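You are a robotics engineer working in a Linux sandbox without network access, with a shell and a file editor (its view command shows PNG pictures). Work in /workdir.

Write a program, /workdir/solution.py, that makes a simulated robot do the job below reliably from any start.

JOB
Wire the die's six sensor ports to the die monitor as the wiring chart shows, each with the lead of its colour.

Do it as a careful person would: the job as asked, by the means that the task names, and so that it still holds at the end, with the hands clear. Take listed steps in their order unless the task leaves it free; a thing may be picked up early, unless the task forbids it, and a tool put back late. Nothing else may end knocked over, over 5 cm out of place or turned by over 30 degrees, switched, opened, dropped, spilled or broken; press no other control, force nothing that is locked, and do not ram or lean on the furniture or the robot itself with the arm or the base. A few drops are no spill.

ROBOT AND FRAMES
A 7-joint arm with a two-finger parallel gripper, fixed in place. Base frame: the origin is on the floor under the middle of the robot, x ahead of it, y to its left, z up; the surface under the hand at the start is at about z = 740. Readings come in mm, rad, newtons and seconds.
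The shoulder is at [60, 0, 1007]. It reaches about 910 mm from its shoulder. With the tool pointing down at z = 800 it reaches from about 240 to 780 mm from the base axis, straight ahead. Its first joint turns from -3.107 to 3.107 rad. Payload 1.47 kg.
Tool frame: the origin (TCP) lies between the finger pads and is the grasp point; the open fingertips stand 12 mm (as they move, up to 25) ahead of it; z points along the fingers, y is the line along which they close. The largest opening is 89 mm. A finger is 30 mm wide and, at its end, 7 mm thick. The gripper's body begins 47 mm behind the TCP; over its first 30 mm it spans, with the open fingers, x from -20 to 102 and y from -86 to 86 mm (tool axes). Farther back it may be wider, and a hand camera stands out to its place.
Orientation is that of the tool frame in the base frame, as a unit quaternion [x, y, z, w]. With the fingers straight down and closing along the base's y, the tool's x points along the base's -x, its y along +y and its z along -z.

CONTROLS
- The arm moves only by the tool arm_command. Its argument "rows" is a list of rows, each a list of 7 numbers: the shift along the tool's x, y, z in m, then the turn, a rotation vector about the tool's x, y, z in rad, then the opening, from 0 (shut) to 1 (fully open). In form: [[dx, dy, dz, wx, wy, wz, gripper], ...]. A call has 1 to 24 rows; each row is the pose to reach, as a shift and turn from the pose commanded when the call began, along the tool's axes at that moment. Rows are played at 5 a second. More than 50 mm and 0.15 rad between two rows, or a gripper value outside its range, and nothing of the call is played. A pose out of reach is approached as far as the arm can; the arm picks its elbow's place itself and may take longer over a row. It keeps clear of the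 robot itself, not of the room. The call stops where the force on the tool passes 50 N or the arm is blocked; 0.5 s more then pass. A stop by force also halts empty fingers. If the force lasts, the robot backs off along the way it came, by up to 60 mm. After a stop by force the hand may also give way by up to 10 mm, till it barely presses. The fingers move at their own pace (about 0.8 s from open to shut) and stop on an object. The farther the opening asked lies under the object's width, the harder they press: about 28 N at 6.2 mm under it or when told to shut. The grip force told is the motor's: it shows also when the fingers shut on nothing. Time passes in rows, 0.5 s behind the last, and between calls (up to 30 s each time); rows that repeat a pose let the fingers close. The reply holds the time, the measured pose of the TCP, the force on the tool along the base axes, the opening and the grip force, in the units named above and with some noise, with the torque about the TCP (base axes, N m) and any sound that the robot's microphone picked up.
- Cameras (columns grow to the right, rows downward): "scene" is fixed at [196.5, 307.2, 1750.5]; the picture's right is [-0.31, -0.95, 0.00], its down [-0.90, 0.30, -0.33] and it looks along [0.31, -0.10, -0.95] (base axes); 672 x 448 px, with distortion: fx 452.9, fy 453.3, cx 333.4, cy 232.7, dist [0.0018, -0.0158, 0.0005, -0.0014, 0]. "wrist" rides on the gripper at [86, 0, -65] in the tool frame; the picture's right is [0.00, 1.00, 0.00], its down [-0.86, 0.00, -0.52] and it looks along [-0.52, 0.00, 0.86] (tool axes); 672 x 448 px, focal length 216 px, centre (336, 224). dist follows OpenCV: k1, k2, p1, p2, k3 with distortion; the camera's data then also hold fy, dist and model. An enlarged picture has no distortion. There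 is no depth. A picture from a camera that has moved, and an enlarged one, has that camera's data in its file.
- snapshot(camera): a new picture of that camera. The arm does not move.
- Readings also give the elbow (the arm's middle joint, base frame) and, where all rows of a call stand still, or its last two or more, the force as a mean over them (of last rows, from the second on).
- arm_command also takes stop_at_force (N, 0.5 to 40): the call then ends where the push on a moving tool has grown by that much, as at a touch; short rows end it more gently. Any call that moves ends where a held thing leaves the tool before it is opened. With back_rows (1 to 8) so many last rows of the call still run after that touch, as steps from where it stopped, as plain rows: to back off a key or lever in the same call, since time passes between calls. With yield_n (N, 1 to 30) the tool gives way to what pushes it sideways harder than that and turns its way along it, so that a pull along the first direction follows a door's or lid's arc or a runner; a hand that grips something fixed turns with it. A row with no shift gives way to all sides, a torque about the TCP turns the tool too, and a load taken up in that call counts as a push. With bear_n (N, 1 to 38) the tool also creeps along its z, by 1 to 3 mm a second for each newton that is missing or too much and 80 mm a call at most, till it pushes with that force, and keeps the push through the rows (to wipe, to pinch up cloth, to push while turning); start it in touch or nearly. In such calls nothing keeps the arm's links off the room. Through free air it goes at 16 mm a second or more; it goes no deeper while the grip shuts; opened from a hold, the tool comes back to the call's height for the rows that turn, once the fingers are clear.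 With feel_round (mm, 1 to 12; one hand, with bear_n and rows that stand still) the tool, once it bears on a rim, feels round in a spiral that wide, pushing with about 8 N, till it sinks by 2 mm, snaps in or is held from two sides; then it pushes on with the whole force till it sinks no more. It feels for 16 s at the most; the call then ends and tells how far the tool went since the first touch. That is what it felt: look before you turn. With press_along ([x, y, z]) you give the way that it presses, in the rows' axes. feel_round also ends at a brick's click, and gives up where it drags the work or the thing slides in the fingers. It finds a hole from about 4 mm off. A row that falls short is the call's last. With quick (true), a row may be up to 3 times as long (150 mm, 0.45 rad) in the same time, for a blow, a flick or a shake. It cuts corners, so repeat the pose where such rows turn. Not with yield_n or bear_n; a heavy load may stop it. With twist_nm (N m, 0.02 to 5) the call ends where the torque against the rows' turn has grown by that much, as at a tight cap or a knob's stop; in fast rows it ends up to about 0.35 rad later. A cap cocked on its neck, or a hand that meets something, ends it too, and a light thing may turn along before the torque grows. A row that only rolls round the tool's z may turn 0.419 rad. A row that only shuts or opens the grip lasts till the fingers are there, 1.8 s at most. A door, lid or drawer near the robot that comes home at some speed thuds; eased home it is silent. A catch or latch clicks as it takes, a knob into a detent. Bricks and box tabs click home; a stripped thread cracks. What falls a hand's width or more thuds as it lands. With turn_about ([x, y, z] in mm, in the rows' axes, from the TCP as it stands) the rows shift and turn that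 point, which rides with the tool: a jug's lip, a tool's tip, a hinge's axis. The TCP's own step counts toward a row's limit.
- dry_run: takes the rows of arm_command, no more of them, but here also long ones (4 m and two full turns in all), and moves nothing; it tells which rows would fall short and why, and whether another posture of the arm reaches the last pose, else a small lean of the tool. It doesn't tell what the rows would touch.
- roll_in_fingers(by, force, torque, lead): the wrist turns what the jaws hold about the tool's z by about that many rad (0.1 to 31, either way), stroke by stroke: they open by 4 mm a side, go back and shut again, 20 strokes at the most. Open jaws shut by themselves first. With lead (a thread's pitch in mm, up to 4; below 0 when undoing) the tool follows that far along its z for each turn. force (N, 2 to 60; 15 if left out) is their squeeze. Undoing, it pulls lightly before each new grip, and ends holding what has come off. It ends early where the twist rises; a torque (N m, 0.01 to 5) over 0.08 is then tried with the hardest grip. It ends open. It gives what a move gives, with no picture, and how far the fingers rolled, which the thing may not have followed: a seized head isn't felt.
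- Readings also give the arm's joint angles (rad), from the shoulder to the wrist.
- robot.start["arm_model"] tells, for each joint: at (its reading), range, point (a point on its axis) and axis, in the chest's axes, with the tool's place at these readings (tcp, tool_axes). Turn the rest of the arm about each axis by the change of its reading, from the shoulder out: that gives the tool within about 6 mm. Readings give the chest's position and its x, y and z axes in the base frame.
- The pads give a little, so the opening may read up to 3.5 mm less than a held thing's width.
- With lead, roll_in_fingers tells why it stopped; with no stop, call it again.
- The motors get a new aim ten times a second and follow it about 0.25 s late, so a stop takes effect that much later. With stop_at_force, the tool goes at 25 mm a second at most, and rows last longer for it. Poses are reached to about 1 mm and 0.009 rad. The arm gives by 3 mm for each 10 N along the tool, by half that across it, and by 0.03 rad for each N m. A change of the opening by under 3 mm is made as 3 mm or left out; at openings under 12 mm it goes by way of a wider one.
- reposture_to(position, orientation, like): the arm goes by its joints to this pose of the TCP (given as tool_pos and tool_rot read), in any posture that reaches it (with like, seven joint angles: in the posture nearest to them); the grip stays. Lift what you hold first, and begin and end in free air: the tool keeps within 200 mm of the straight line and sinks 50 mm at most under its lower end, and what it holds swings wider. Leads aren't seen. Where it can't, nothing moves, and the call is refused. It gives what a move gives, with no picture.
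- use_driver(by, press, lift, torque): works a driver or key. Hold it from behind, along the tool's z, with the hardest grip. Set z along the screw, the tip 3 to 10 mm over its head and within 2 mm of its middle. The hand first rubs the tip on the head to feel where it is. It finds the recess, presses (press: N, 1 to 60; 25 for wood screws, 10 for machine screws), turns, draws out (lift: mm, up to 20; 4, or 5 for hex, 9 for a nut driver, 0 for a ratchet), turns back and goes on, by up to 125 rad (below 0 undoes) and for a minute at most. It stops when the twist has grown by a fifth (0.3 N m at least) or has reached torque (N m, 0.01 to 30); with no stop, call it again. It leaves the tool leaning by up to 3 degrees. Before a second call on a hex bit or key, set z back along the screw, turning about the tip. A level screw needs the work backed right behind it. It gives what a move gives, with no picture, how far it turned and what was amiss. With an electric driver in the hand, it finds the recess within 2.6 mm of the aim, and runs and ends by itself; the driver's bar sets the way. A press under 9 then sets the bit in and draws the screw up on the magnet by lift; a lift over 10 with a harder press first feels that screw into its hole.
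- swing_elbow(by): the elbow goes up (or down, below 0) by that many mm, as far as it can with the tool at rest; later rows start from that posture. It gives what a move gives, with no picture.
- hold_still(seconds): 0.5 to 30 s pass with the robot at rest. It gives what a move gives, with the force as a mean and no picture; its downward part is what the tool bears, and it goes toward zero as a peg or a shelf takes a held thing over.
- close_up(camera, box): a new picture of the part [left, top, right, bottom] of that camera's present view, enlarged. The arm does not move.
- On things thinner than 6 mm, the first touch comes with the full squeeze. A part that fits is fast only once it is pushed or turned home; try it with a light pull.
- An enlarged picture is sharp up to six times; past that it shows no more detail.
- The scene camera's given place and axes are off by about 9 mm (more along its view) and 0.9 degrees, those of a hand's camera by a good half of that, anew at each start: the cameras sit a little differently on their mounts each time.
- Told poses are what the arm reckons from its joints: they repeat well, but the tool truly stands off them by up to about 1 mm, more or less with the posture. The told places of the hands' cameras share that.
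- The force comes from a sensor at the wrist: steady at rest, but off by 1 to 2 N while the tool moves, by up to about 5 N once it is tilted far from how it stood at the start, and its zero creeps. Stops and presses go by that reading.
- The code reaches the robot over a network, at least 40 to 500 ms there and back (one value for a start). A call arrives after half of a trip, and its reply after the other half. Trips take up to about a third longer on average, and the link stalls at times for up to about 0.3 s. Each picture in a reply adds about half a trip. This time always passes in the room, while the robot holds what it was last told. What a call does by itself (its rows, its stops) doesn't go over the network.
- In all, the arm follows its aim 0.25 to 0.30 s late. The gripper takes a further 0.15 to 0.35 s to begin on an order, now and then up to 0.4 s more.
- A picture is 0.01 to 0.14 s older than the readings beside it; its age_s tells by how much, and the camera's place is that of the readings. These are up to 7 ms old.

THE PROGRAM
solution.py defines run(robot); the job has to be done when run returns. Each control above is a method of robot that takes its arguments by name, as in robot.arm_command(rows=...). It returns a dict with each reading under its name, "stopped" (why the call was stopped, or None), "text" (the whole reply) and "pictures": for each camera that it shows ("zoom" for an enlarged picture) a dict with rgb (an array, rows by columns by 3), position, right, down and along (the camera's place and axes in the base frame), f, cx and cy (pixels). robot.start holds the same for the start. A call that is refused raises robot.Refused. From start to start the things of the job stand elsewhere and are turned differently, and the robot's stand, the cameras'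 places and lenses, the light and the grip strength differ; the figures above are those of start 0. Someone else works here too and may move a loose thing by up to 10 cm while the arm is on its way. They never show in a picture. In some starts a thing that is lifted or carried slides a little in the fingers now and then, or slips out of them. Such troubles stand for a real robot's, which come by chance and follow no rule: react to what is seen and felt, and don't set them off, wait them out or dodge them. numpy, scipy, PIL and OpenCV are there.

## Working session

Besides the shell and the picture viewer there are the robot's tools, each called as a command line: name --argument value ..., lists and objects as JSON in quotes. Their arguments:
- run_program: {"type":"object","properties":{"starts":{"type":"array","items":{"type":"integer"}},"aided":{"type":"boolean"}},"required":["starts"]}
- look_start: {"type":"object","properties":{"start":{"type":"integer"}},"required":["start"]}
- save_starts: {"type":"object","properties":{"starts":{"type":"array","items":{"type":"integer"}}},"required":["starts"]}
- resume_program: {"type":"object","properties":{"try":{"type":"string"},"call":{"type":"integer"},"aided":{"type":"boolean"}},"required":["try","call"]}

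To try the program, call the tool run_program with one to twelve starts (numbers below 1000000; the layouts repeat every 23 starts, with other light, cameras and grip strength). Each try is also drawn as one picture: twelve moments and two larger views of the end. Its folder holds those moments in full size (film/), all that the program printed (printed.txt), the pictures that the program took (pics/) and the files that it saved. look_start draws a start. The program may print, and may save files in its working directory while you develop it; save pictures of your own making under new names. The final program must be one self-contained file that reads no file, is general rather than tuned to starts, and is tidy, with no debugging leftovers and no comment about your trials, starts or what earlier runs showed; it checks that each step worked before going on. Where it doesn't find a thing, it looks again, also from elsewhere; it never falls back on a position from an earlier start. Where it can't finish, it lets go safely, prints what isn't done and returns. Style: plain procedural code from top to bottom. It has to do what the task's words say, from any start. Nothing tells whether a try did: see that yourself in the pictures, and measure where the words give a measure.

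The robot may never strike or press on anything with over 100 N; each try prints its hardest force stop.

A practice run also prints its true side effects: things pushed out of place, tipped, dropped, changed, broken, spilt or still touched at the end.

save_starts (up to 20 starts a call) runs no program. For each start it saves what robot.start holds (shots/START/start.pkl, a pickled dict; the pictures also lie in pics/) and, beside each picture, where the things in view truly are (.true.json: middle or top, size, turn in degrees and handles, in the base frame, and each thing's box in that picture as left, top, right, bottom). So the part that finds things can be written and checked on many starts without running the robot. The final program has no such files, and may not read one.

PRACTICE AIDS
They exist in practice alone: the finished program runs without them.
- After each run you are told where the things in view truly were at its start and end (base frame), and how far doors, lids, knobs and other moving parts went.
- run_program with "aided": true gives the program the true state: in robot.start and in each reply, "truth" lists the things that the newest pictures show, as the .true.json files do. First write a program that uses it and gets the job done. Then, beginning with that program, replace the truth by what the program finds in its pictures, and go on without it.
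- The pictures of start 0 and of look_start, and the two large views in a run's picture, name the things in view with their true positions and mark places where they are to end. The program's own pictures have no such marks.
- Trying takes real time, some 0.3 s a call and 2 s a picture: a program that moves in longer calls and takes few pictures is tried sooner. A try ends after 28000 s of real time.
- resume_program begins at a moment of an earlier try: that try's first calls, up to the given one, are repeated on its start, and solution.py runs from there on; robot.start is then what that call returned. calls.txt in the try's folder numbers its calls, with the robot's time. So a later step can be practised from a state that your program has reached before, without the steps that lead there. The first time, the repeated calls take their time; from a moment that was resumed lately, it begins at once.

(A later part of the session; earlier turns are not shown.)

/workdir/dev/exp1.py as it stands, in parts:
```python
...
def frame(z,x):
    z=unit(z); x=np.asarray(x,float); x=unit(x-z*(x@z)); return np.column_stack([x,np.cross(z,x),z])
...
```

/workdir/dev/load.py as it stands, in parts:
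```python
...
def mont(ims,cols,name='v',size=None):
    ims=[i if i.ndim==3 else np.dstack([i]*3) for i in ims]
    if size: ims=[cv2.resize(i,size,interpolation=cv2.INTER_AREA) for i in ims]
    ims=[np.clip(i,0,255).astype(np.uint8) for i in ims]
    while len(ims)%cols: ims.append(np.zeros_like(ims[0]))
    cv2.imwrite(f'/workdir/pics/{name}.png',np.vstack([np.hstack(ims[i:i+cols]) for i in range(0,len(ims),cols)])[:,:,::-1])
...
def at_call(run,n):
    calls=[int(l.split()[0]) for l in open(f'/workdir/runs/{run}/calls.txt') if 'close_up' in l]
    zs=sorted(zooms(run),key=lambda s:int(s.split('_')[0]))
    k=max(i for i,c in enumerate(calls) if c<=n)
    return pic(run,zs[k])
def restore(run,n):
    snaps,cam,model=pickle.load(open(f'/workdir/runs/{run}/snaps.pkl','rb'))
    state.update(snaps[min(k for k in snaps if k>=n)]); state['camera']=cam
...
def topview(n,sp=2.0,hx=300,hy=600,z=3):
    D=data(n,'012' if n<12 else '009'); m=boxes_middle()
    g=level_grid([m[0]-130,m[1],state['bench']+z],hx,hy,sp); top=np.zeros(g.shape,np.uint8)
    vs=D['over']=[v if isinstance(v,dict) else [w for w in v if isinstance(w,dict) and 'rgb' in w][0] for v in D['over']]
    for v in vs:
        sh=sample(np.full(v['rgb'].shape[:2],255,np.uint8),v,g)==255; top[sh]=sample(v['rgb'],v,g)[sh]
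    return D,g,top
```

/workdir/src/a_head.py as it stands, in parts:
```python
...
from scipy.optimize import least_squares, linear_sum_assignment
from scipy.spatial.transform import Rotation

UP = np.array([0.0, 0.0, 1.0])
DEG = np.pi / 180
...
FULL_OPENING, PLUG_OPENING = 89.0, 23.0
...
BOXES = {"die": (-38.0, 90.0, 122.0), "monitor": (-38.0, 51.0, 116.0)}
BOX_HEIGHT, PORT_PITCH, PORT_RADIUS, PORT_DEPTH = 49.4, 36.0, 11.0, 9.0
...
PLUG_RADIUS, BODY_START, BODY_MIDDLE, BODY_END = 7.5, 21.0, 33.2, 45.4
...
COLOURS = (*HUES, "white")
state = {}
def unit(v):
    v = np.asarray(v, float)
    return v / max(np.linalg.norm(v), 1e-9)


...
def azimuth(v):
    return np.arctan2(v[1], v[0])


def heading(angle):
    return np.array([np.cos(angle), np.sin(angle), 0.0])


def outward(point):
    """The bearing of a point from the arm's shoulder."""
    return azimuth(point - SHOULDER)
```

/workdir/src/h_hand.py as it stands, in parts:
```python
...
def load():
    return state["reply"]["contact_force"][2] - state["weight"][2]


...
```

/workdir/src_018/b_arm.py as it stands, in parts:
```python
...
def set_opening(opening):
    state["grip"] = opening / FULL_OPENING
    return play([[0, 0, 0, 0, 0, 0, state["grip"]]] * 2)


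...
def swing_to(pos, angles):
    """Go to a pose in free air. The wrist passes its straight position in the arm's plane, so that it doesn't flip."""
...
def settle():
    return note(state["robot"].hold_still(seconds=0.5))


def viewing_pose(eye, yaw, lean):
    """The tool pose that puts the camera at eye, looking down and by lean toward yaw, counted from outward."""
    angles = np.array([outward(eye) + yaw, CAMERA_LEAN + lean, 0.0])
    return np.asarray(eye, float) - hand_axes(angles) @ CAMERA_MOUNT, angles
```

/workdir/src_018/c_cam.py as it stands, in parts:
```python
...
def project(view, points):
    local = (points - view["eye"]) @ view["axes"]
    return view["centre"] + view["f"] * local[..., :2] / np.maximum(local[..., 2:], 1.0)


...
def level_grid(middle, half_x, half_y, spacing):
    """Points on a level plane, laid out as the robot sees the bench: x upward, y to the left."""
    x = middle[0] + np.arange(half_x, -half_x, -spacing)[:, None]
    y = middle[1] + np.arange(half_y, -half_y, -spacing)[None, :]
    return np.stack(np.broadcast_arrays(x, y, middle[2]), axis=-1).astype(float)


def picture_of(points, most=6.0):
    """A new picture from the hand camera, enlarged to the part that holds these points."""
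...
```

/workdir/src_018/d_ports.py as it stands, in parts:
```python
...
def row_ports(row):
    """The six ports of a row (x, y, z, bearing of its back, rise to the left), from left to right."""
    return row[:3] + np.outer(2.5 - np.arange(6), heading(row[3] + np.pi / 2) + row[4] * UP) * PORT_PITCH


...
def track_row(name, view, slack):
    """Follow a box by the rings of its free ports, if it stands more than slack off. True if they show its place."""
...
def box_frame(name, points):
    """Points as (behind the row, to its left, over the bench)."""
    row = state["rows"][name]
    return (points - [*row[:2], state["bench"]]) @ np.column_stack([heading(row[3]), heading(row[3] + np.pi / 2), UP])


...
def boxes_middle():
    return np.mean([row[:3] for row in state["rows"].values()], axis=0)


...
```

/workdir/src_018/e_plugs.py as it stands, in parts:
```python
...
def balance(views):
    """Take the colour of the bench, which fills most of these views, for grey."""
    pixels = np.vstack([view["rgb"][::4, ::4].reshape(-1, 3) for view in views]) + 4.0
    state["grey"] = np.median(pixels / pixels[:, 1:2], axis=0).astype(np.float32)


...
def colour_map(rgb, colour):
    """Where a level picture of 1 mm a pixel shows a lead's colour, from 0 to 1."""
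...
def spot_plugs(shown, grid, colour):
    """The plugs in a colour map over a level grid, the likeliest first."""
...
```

View /workdir/pics/v.png

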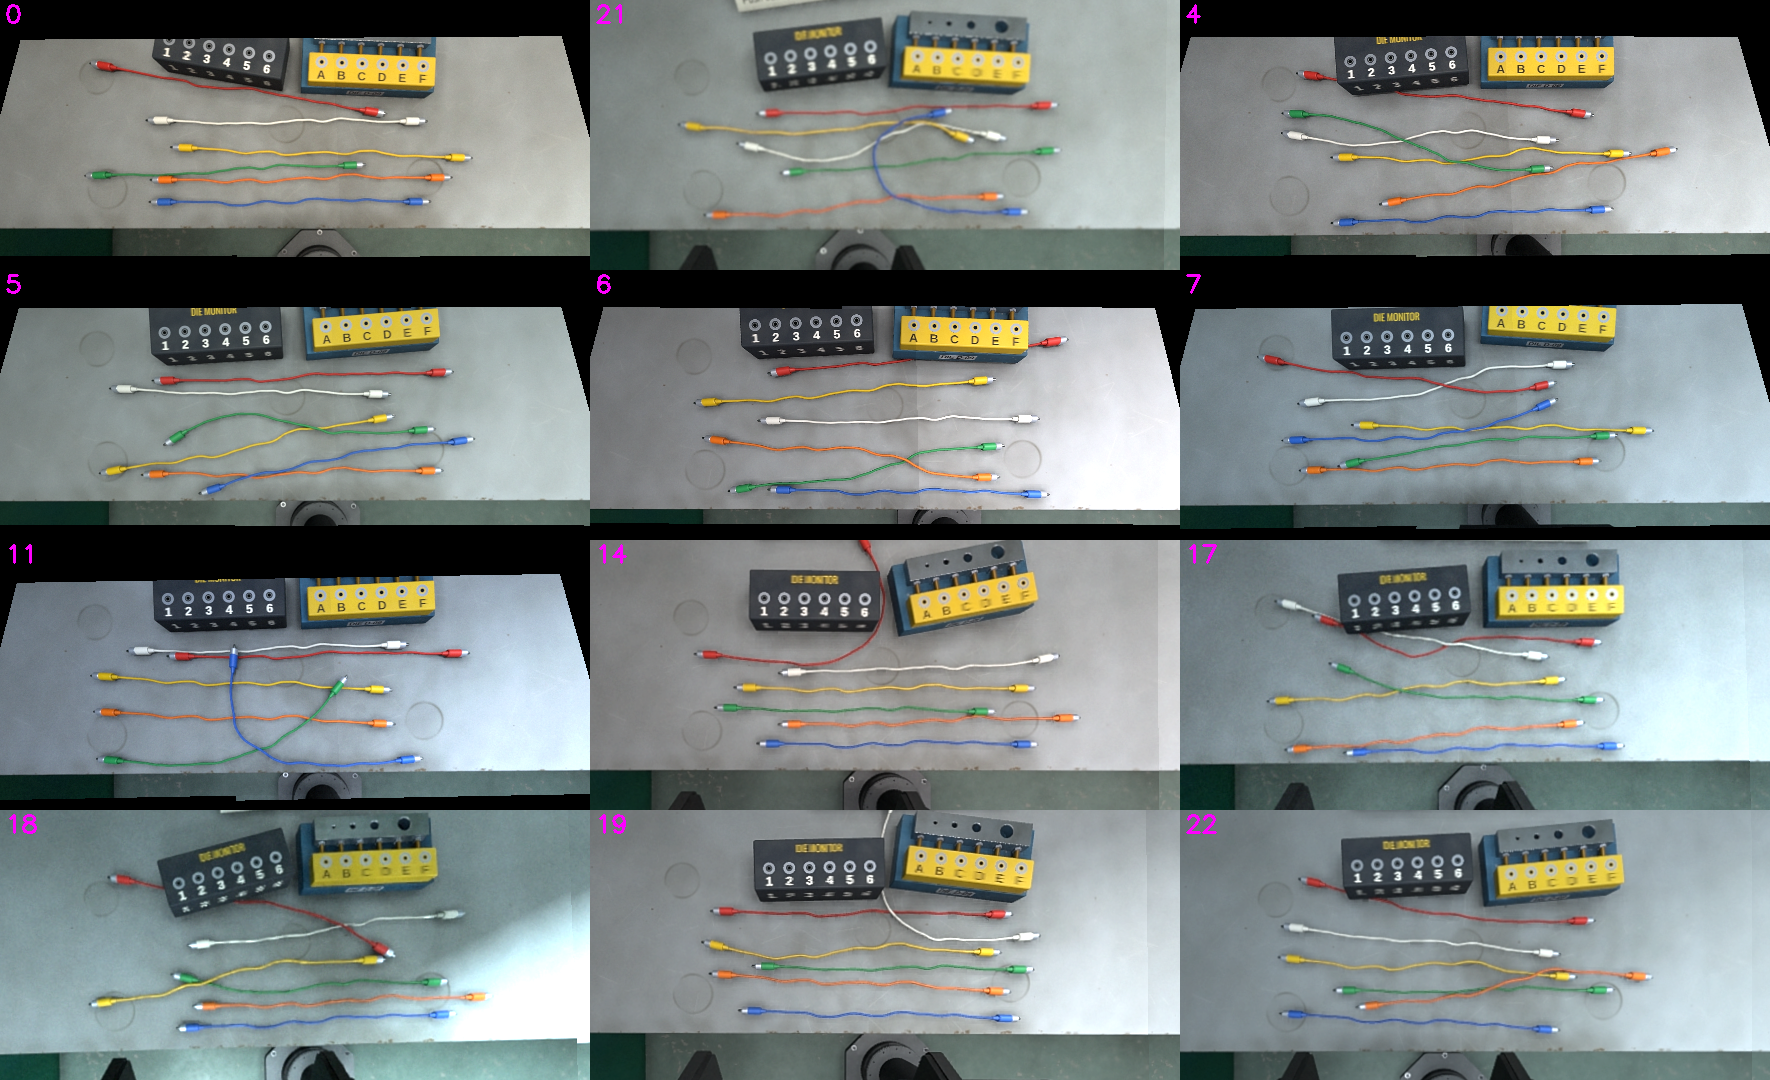

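```bash
cd /workdir && cat dev/exp3.py; cat dev/exp2.py | head -24; cat runs/011_start*/printed.txt | cut -c1-200 | head -20
```

```text
def boxes(tag):
    old=state['rows0']; find_boxes(); print(tag,{k:(state['rows'][k]-old[k])*[1,1,1,57.3] for k in old})
    mid=state['rows0']['monitor'][:3]
    cv2.imwrite(tag+'.png',enlarge(snapshot(),around(mid-[20,-30,30],130),4)['rgb'][:,:,::-1])
def run(robot):
    np.set_printoptions(precision=1, suppress=True, linewidth=200)
    _begin(robot); survey_ports(); state['rows0']=dict(state['rows'])
    boxes('b0')
    for k in range(3):
        m=state['rows']['monitor']; h=heading(m[3]); l=heading(m[3]+np.pi/2)
        ang=np.array([m[3],45*DEG,0]); tip=m[:3]-39*h+100*l-28*UP; p=tip-hand_axes(ang)@[15,0,25]
        set_opening(0); swing_to(p-25*h+130*UP,ang); glide(p-25*h); glide(p+10*h,step=4,stop_at_force=3); print('touch',(state['pos']-p)@h)
        for j in range(2):
            ok=glide(state['pos']+15*h,step=3,stop_at_force=30); r=state['reply']; print(ok,r['tool_pos'],r['contact_force'],r.get('heard'))
        glide(state['pos']-25*h); glide(state['pos']+130*UP)
        boxes(f'b{k+1}')
def boxes(tag):
    old=dict(state['rows']); find_boxes(); print(tag,{k:(state['rows'][k]-old[k])*[1,1,1,57.3] for k in old})
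    mid=np.mean([r[:3] for r in state['rows'].values()],axis=0)
    cv2.imwrite(tag+'.png',enlarge(snapshot(),around(mid-[80,0,0],250),1.6)['rgb'][:,:,::-1])
def grab(G,yaw,tilt):
    ang=np.array([yaw,tilt,0]); C=np.array([7.3,0,21.4]) if tilt<-.2 else np.array([0,0,18.5]); p=np.array(G,float)-hand_axes(ang)@C
    set_opening(28); print(swing_to(p+120*UP,ang)); glide(p+20*UP); glide(p-10*UP,step=3,stop_at_force=4); glide(state['pos']+UP*1.0); print(state['pos'],p,set_opening(0)['width'])
def pull(d,n):
    for k in range(n):
        ok=glide(state['pos']+d,step=4,stop_at_force=35); r=state['reply']; print(ok,r['tool_pos'],r['contact_force'],r['width'],r.get('heard'))
        if r['width']<2: break
    glide(np.r_[state['pos'][:2],state['pos'][2]]); set_opening(28); glide(state['pos']+150*UP)
def run(robot):
    np.set_printoptions(precision=1, suppress=True, linewidth=200)
    _begin(robot); survey_ports(); m=state['rows']['monitor']; print(state['rows'])
    find_boxes()
    if abs(m[0]-724)<6:
        grab([712,394,747.5],-103*DEG,-10*DEG); glide(state['pos']+8*UP); pull(np.array([-15,0,0]),12)
    elif abs(m[0]-602)<6:
        grab([537.7,245.4,743],71*DEG,0); glide(state['pos']+8*UP); pull(np.array([-13,7,0]),14)
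    else:
        grab([611,-33,747.5],98*DEG,-5*DEG); glide(state['pos']+8*UP); pull(np.array([-15,0,0]),12)
    boxes('end')
b0 {'die': array([-1.1,  0.2,  1.5,  0. ]), 'monitor': array([-0.6,  1.1, -1.5, -0.1])}
touch 1.8502520625016783
True [564.6, 512.1, 769.6] [-6.9, 0.7, 1.5] None
True [580.1, 514.5, 769.6] [-5.2, 3.3, -0.8] None
b1 {'die': array([-1.1,  0.2,  1.5,  0. ]), 'monitor': array([13.3,  4.7, -1.5, -6.4])}
touch 3.0394497561988794
True [590.8, 520.9, 769.8] [-6.1, 1.6, 0.5] None
True [606.7, 521.2, 770.4] [-5.2, 2.5, 0.9] None
b2 {'die': array([-1.3,  0.3,  1.5,  0. ]), 'monitor': array([ 22.5,   3.9,  -1.5, -15.2])}
touch 4.844948167044515
True [619.0, 525.9, 770.8] [-6.5, 1.9, 1.7] None
True [632.6, 524.1, 770.8] [-6.5, 3.1, 0.9] None
b3 {'die': array([-1.1,  0.1,  1.5,  0. ]), 'monitor': array([ 33.4,   3. ,  -1.5, -23.5])}
b0 {'die': array([-2.8, -0.3,  1.7,  0.1]), 'monitor': array([-11.1,  -0.5,  -1.7,  -0.5])}
touch -16.86011315916794
True [498.1, 498.1, 780.2] [0.5, -0.1, 0.2] None
True [512.5, 502.0, 780.5] [0.4, 0.0, 0.3] None
b1 {'die': array([-2.7, -0.3,  1.7,  0.1]), 'monitor': array([-10.9,  -0.6,  -1.7,  -0.5])}
touch -19.215603578556298
True [495.4, 497.8, 781.0] [0.0, -0.1, 0.2] None
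```

```bash
cd /workdir && cp -r src src_021 && cat > src/g_bench.py <<'E'
# ---------------------------------------------------------------- what lies on the bench

def open_ends(colour):
    """The boxes that a lead is still to be plugged into."""
    return [name for name in BOXES if (colour, name) not in state["plugged"]]


def port_of(colour, name):
    return row_ports(state["rows"][name])[state["wiring"][colour][name]]


def other_box(name):
    return next(other for other in BOXES if other != name)


def anchor_of(colour):
    """The port that a half plugged lead is in."""
    return port_of(colour, other_box(open_ends(colour)[0]))


def find_edge(view):
    """The bench's front edge, where it drops to the darker floor, as a point on it and the way inward."""
    grid = level_grid([boxes_middle()[0] - 320, boxes_middle()[1], state["bench"]], 130, 400, 2.0)
    level = np.log(cv2.medianBlur(sample(view["rgb"], view, grid)[..., 0], 11) + 8.0)
    drop, columns = level[:-6] - level[6:], np.arange(level.shape[1])
    slopes, rows = np.linspace(-0.12, 0.12, 49), np.arange(len(drop))
    lines = rows[:, None, None] + slopes[:, None] * (columns - columns.mean())
    drops = ndimage.map_coordinates(drop, [lines, np.broadcast_to(columns, lines.shape)], order=1).clip(-0.3, 0.3)
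    row, k = np.unravel_index(drops.mean(axis=2).argmax(), lines.shape[:2])
    return grid[row + 3].mean(axis=0), unit([1, -slopes[k], 0])


def on_bench(points):
    """How far points lie behind the bench's front edge."""
    return (points - state["edge"][0]) @ state["edge"][1]


def bench_in(view, grid):
    """Which points of a level grid a view shows, with no box in the way."""
    hidden = np.zeros(view["rgb"].shape[:2], np.uint8)
    for name, (front, back, half) in BOXES.items():
        row = state["rows"][name]
        corners = np.array([row[:3] + a * heading(row[3]) + b * heading(row[3] + np.pi / 2) - c * UP
                            for a in (front, back) for b in (-half, half) for c in (0, BOX_HEIGHT)])
        if ((corners - view["eye"]) @ view["axes"][:, 2]).min() > 20:
            cv2.fillConvexPoly(hidden, cv2.convexHull(project(view, corners).astype(np.int32)), 255)
    return sample(255 - hidden, view, grid) == 255


def gaps_between(pieces):
    """The shortest lines that join the visible pieces of a lead, each as points along it."""
    joined, rest, lines = pieces[:1], pieces[1:], []
    while rest:
        known = np.vstack(joined)
        distances = [cdist(piece, known) for piece in rest]
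        k = np.argmin([table.min() for table in distances])
        i, j = np.unravel_index(distances[k].argmin(), distances[k].shape)
        lines.append(np.linspace(rest[k][i], known[j], 20))
        joined.append(rest.pop(k))
    return lines


def map_leads(views, grid):
    """The unfinished leads in a level grid of 1 mm: their plugs, points and gaps, and the room around them."""
    top, seen = np.zeros(grid.shape, np.uint8), np.zeros(grid.shape[:2], bool)
    for view in views:
        shown = sample(np.full(view["rgb"].shape[:2], 255, np.uint8), view, grid) == 255
        top[shown], seen[shown] = sample(view["rgb"], view, grid)[shown], bench_in(view, grid)[shown]
    seen &= on_bench(grid) > 6
    top[~seen] = np.median(top[seen], axis=0) if seen.any() else 0
    scene, masks = {"grid": grid, "plugs": {}, "points": {}, "gaps": {}, "room": {}}, {}
    for colour in filter(open_ends, COLOURS):
        shown = colour_map(top, colour) * seen
        scene["plugs"][colour] = spot_plugs(shown, grid, colour)[:len(open_ends(colour))]
        mask = cv2.morphologyEx((shown > 0.5).astype(np.uint8), cv2.MORPH_OPEN, np.ones((3, 3)))
        _, labels, stats, _ = cv2.connectedComponentsWithStats(mask)
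        long = np.flatnonzero(stats[1:, 2:4].max(axis=1) > 18) + 1
        masks[colour] = np.isin(labels, long)
        scene["points"][colour] = grid[masks[colour]]
        scene["gaps"][colour] = gaps_between([grid[labels == label][::4] for label in long])
    for colour in masks:
        others = sum((mask for other, mask in masks.items() if other != colour), np.zeros(seen.shape))
        scene["room"][colour] = cv2.distanceTransform((others == 0).astype(np.uint8), cv2.DIST_L2, 3)
    return scene


def room_at(scene, colour, points):
    """How far points on the bench are from the leads of other colours."""
    cells = np.moveaxis((scene["grid"][0, 0] - points)[..., :2], -1, 0)
    return ndimage.map_coordinates(scene["room"][colour], cells.reshape(2, -1), order=1, cval=99).reshape(cells.shape[1:])


def crossings(scene, colour):
    """How many times other leads lie across this one."""
    return sum((room_at(scene, colour, gap) < 3).mean() > 0.4 for gap in scene["gaps"][colour])


def caught_under(scene, name):
    """The points of cables that run under a box, in the box's frame."""
    front, back, half = BOXES[name]
    gaps = [box_frame(name, gap) for gap in sum(scene["gaps"].values(), []) if np.linalg.norm(gap[0] - gap[-1]) < 330]
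    under = [gap[(gap[:, 0] > front + 2) & (gap[:, 0] < back) & (np.abs(gap[:, 1]) < half - 2)] for gap in gaps]
    return np.vstack([np.zeros((0, 3)), *under])


def survey_bench(aside=0.0):
    """Look down on the whole bench from over its middle, or from so far to the left of it."""
    middle = boxes_middle()
    eye = middle + [-200, aside, 400]
    set_opening(FULL_OPENING)
    if not any(swing_to(*viewing_pose(eye + shift, -outward(eye), -9 * DEG))
               for shift in ([0, 0, 0], [-40, -aside / 6, -30], [30, 0, -40], [-60, -aside / 3, -60])):
        return None
    settle()
    halves = [middle + [-140, side, -BOX_HEIGHT] for side in (-270, 270)]
    views = [picture_of([half + [270, 290, 0], half - [230, 290, 0]]) for half in halves]
    if "edge" not in state:
        balance(views)
        state["edge"] = find_edge(picture_of([middle + [-180, 400, -BOX_HEIGHT], middle - [460, 400, BOX_HEIGHT]]))
    for name, view in zip(BOXES, views):
        track_row(name, view, 8.0)
    return map_leads(views, level_grid([middle[0] - 150, middle[1], state["bench"] + PLUG_RADIUS], 260, 560, 1.0))


E
sed -i 's/^from scipy.spatial.transform/from scipy.spatial.distance import cdist\nfrom scipy.spatial.transform/' src/a_head.py
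cat > /tmp/t1.py <<'E'
exec(open('/workdir/dev/load.py').read())
import time
ims=[]
for n in [0,2,3,4,5,6,7,8,9,10,11,13,14,15,16,17,18,19,21,22,29]:
    D,g,top=topview(n,2.0,270,590); state['plugged']=set(); balance(D['over']); m=boxes_middle()
    # one view from the mosaic, for the edge
    G=level_grid([m[0]-320,m[1],state['bench']],130,400,2.0)
    _s=sample
    def sample(im,v,gr):
        t=np.zeros(gr.shape,np.uint8)
        for v in D['over']:
            sh=_s(np.full(v['rgb'].shape[:2],255,np.uint8),v,gr)==255; t[sh]=_s(v['rgb'],v,gr)[sh]
        idx=ndimage.distance_transform_edt(t.max(axis=2)==0,return_distances=False,return_indices=True)
        return t[idx[0],idx[1]]
    state['edge']=find_edge(D['over'][0]); sample=_s
    t=time.time(); sc=map_leads(D['over'],level_grid([m[0]-150,m[1],state['bench']+7.5],260,560,1.0)); t=time.time()-t
    print(n,'edge %.0f %.1f'%(state['edge'][0][0]-m[0],azimuth(state['edge'][1])/DEG),' '.join('%s%d/%d/%d'%(c[0],len(sc['plugs'][c]),len(sc['gaps'][c]),crossings(sc,c)) for c in COLOURS),[(b,np.round(caught_under(sc,b)[:,:2].mean(axis=0)),round(caught_under(sc,b)[:,0].max()+38)) for b in BOXES if len(caught_under(sc,b))],'%.1f'%t)
E
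python3 /tmp/t1.py
```

```text
0 edge -314 -0.0 r2/0/0 o2/0/0 y2/0/0 g2/1/1 b2/0/0 w2/0/0 [] 0.4
2 edge -302 0.6 r2/0/0 o2/0/0 y2/0/0 g2/0/0 b2/0/0 w2/1/1 [] 0.4
3 edge -336 -0.0 r2/0/0 o2/0/0 y2/0/0 g2/0/0 b2/0/0 w2/2/1 [] 0.3
4 edge -328 -0.0 r2/1/0 o2/0/0 y2/1/1 g2/0/0 b2/0/0 w2/1/1 [('monitor', array([-25.,  82.]), 23)] 0.4
5 edge -322 -0.0 r2/0/0 o2/1/1 y2/1/0 g2/1/0 b2/1/0 w2/0/0 [] 0.3
6 edge -336 0.3 r2/1/0 o2/0/0 y2/0/0 g2/1/1 b2/0/0 w2/1/0 [('die', array([-22., -35.]), 29)] 0.3
7 edge -326 -0.0 r2/0/0 o2/0/0 y2/1/1 g2/0/0 b2/0/0 w2/2/1 [] 0.3
8 edge -330 -0.9 r2/0/0 o2/0/0 y2/0/0 g2/0/0 b2/0/0 w2/0/0 [] 0.3
9 edge -318 0.3 r2/0/0 o2/1/0 y2/2/2 g2/1/0 b2/0/0 w2/1/1 [] 0.4
10 edge -314 -0.0 r2/0/0 o2/0/0 y2/0/0 g2/0/0 b2/0/0 w2/0/0 [] 0.3
11 edge -324 1.1 r2/1/1 o2/2/1 y2/2/2 g2/2/2 b2/1/1 w2/2/1 [] 0.4
13 edge -340 -0.0 r2/0/0 o2/0/0 y2/0/0 g2/1/0 b2/0/0 w2/0/0 [] 0.4
14 edge -316 -0.0 r2/2/0 o2/1/0 y2/0/0 g2/1/0 b2/0/0 w2/0/0 [] 0.4
15 edge -316 -0.0 r2/0/0 o2/5/0 y2/0/0 g2/1/0 b2/0/0 w2/3/0 [] 0.4
16 edge -312 0.3 r2/0/0 o2/2/1 y2/2/1 g2/1/0 b2/0/0 w2/5/0 [] 0.4
17 edge -306 -0.0 r2/2/1 o2/6/0 y2/1/0 g2/1/0 b2/0/0 w2/1/0 [('monitor', array([-28.,  91.]), 26)] 0.4
18 edge -332 1.7 r2/1/0 o2/2/0 y2/0/0 g2/1/0 b2/0/0 w2/3/1 [('monitor', array([-8., 63.]), 55)] 0.4
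19 edge -302 -0.3 r2/1/1 o2/0/0 y2/0/0 g2/1/0 b2/0/0 w1/1/0 [] 0.4
21 edge -318 0.6 r2/4/0 o2/2/0 y2/2/0 g2/1/0 b2/4/0 w2/6/3 [] 0.4
22 edge -342 -0.0 r2/1/0 o2/1/0 y2/1/1 g2/1/0 b2/0/0 w2/5/0 [('monitor', array([-31.,  97.]), 11)] 0.4
29 edge -338 0.9 r2/1/0 o2/1/0 y2/0/0 g2/1/0 b2/0/0 w2/4/0 [('die', array([-22., -33.]), 29)] 0.4
```

```bash
cd /workdir && cat >> dev/load.py <<'E'
PAL={'red':(255,0,0),'orange':(255,140,0),'yellow':(255,255,0),'green':(0,255,0),'blue':(60,90,255),'white':(255,255,255)}
def draw_scene(sc,label=''):
    g=sc['grid']; im=np.zeros(g.shape,np.uint8)+40
    px=lambda p:np.round((g[0,0]-p)[...,:2]).astype(int)
    for c,p in sc['points'].items():
        q=px(p); im[q[:,0],q[:,1]]=PAL[c]
    for c,gs in sc['gaps'].items():
        for l in gs:
            a,b=px(l[0]),px(l[-1]); cv2.line(im,(int(a[1]),int(a[0])),(int(b[1]),int(b[0])),(255,0,255),1)
    for c,ps in sc['plugs'].items():
        for p in ps: a=px(p['tip']); cv2.circle(im,(int(a[1]),int(a[0])),5,PAL[c],1)
    cv2.putText(im,label,(5,30),0,1,(255,0,255),2); return im
def scene_of(n):
    D,g,top=topview(n,2.0,270,590); state['plugged']=set(); balance(D['over']); m=boxes_middle()
    global sample
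    _s=sample
    def sample(im,v,gr):
        t=np.zeros(gr.shape,np.uint8)
        for v in D['over']:
            sh=_s(np.full(v['rgb'].shape[:2],255,np.uint8),v,gr)==255; t[sh]=_s(v['rgb'],v,gr)[sh]
        idx=ndimage.distance_transform_edt(t.max(axis=2)==0,return_distances=False,return_indices=True)
        return t[idx[0],idx[1]]
    state['edge']=find_edge(D['over'][0]); sample=_s
    state['wiring']={c:{'die':a,'monitor':b} for c,a,b in zip(COLOURS,(2,5,0,3,1,4),(5,2,3,1,0,4))}
    return D,map_leads(D['over'],level_grid([m[0]-150,m[1],state['bench']+7.5],260,560,1.0))
E
python3 -c "
exec(open('dev/load.py').read())
mont([draw_scene(scene_of(n)[1],str(n))[40:480] for n in (5,17,9,21,11,15)],2,size=(840,330)); print('ok')
"
```

```text
ok
```

View /workdir/pics/v.png

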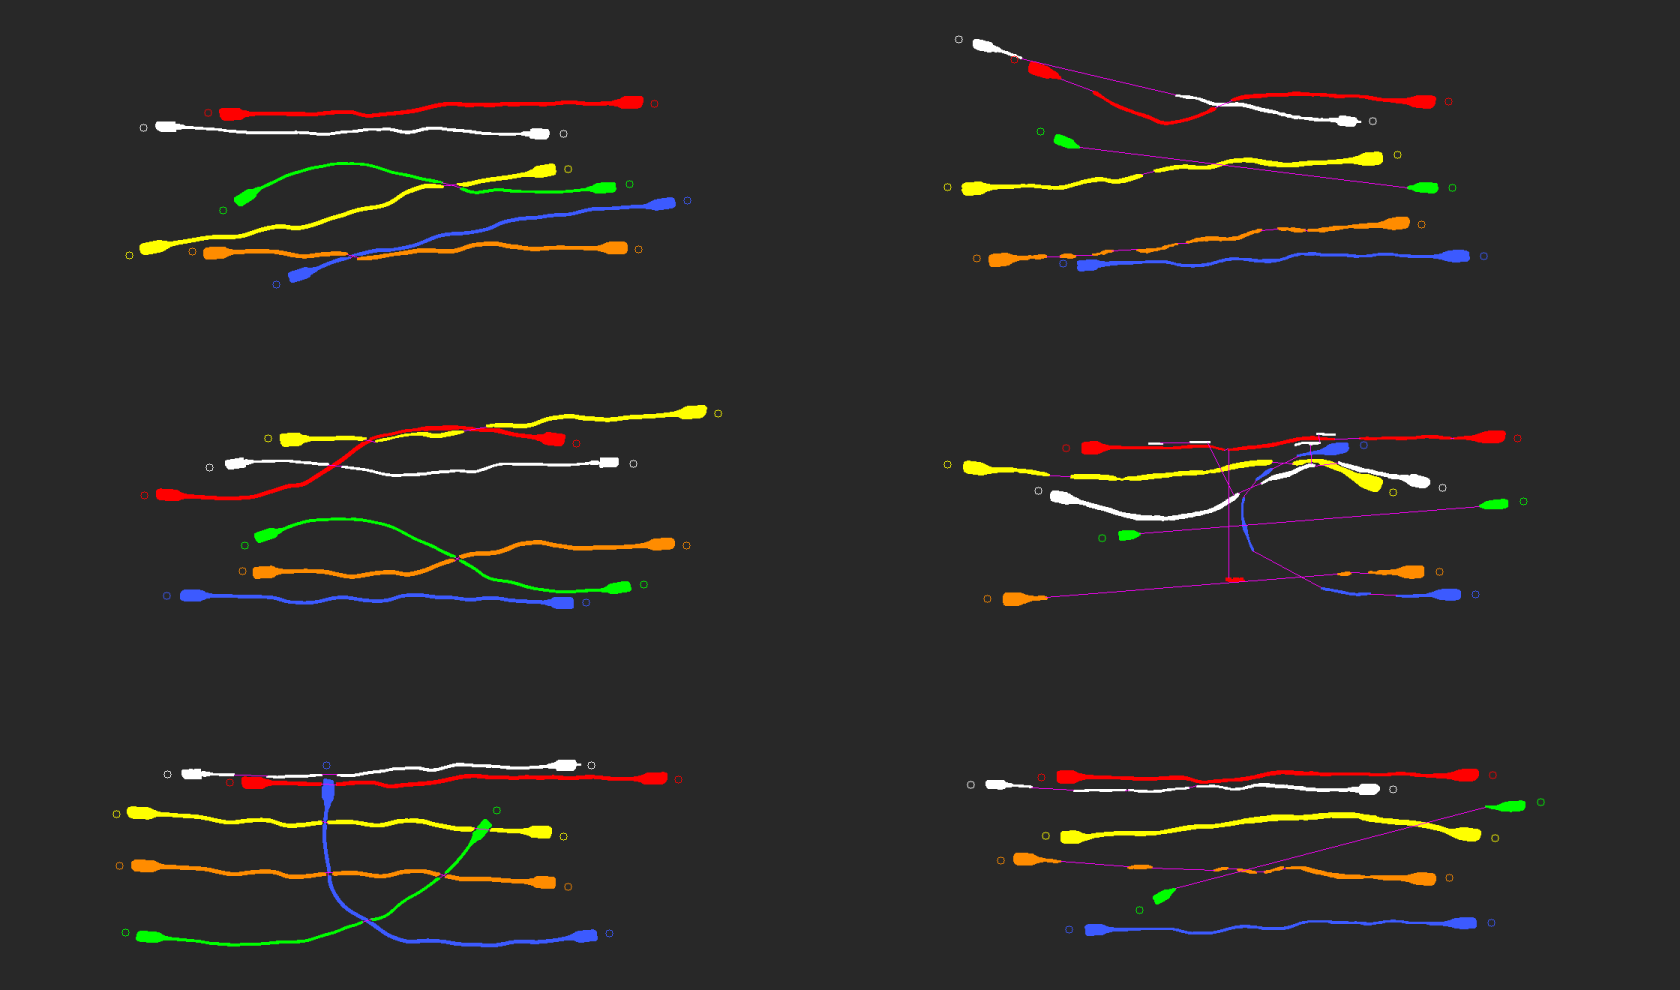

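```bash
cd /workdir && cat >> dev/load.py <<'E'
def scene_at(run,n):
    restore(run,n-1); m=boxes_middle(); vs=[at_call(run,n-1),at_call(run,n)]
    if 'edge' not in state or state.get('_e')!=run and 'front' in state: state['edge']=(np.array([m[0]-305,0,740.]),np.array([1.,0,0])); state['_e']=run
    return vs,map_leads(vs,level_grid([m[0]-150,m[1],state['bench']+7.5],260,560,1.0))
E
python3 -c "
exec(open('dev/load.py').read())
ims=[]
for run in ('021_start5','021_start9','021_start3','021_start7'):
    vs,sc=scene_at(run,38)
    for c in COLOURS:
        for g in sc['gaps'][c]:
            if len(ims)>=14: break
            G=level_grid(g[10],25,25,0.25); v=vs[0] if g[10][1]>boxes_middle()[1] else vs[1]
            im=np.clip(sample(v['rgb'],v,G)*1.5,0,255).astype(np.uint8); cv2.putText(im,'%s %s %.0f'%(run[9:],c,np.linalg.norm(g[0]-g[-1])),(3,18),0,0.6,(255,0,255),2); ims.append(im)
mont(ims,7); print('ok')
"
```

```text
ok
```

View /workdir/pics/v.png

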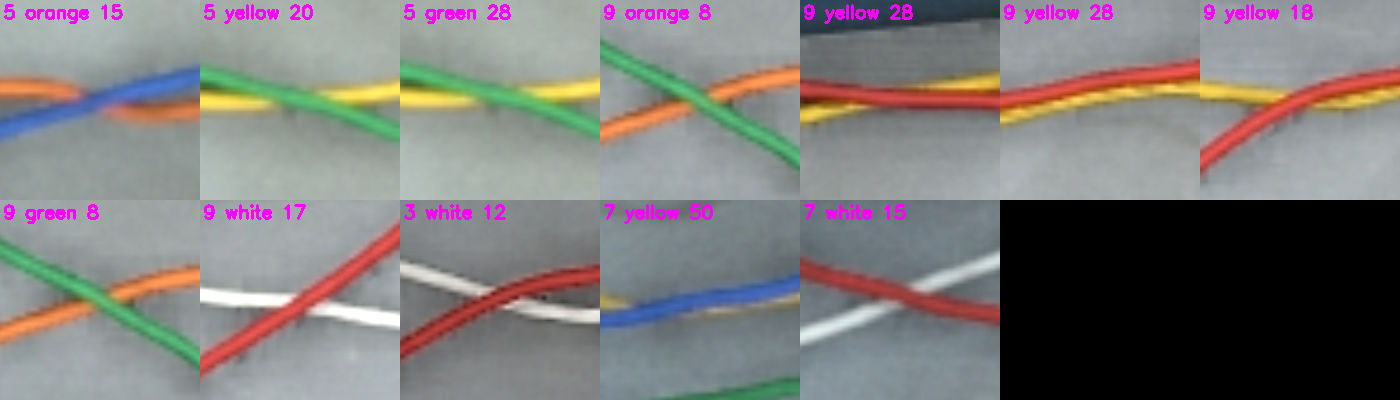

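```bash
cd /workdir && python3 - <<'E'
p='src/g_bench.py'; s=open(p).read()
a=s.index('        mask = cv2.morphologyEx((shown > 0.5)'); b=s.index('        masks[colour] = np.isin')
s=s[:a]+'''        core = cv2.morphologyEx((shown > 0.5).astype(np.uint8), cv2.MORPH_OPEN, np.ones((3, 3)))
        count, labels, stats, _ = cv2.connectedComponentsWithStats((shown > 0.35).astype(np.uint8))
        long = np.flatnonzero((stats[:, 2:4].max(axis=1) > 18) & (np.bincount(labels[core > 0], minlength=count) > 40))
'''+s[b:]
open(p,'w').write(s)
E
python3 -c "
exec(open('dev/load.py').read())
def rep(n,sc): print(n,' '.join('%s%d/%d/%d'%(c[0],len(sc['plugs'][c]),len(sc['gaps'][c]),crossings(sc,c)) for c in sc['plugs']),[(b,round(caught_under(sc,b)[:,0].max()+38)) for b in BOXES if len(caught_under(sc,b))])
for n in (0,2,3,4,5,6,7,8,9,10,11): rep(n,scene_of(n)[1])
for r in (3,5,7,8,9,10): rep('r%d'%r,scene_at('021_start%d'%r,38)[1])
"
```

```text
0 r2/0/0 o2/0/0 y2/0/0 g2/0/0 b2/0/0 w2/0/0 []
2 r2/0/0 o2/0/0 y2/0/0 g2/0/0 b2/0/0 w2/1/1 []
3 r2/0/0 o2/0/0 y2/0/0 g2/0/0 b2/0/0 w2/2/1 []
4 r2/1/0 o2/0/0 y2/1/1 g2/0/0 b2/0/0 w2/1/1 [('monitor', 23)]
5 r2/0/0 o2/1/1 y2/1/1 g2/0/0 b2/0/0 w2/0/0 []
6 r2/1/0 o2/0/0 y2/0/0 g2/1/1 b2/0/0 w2/1/0 [('die', 30)]
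7 r2/0/0 o2/0/0 y2/1/1 g2/0/0 b2/0/0 w2/1/1 []
8 r2/0/0 o2/0/0 y2/0/0 g2/0/0 b2/0/0 w2/0/0 []
9 r2/0/0 o2/1/1 y2/2/2 g2/0/0 b2/0/0 w2/1/1 []
10 r2/0/0 o2/0/0 y2/0/0 g2/0/0 b2/0/0 w2/1/0 []
11 r2/1/1 o2/2/2 y2/2/2 g2/1/1 b2/0/0 w2/1/0 []
r3 r2/0/0 o2/0/0 y2/0/0 g2/0/0 b2/0/0 w2/1/1 []
r5 r2/0/0 o2/1/1 y2/1/1 g2/0/0 b2/0/0 w2/0/0 []
r7 r2/0/0 o2/0/0 y2/1/1 g2/0/0 b2/0/0 w2/1/1 []
r8 r2/0/0 o2/0/0 y2/0/0 g2/0/0 b2/0/0 w2/0/0 []
r9 r2/0/0 o2/1/1 y2/2/2 g2/0/0 b2/0/0 w2/1/1 []
r10 r2/0/0 o2/0/0 y2/0/0 g2/0/0 b2/0/0 w2/1/0 []
```

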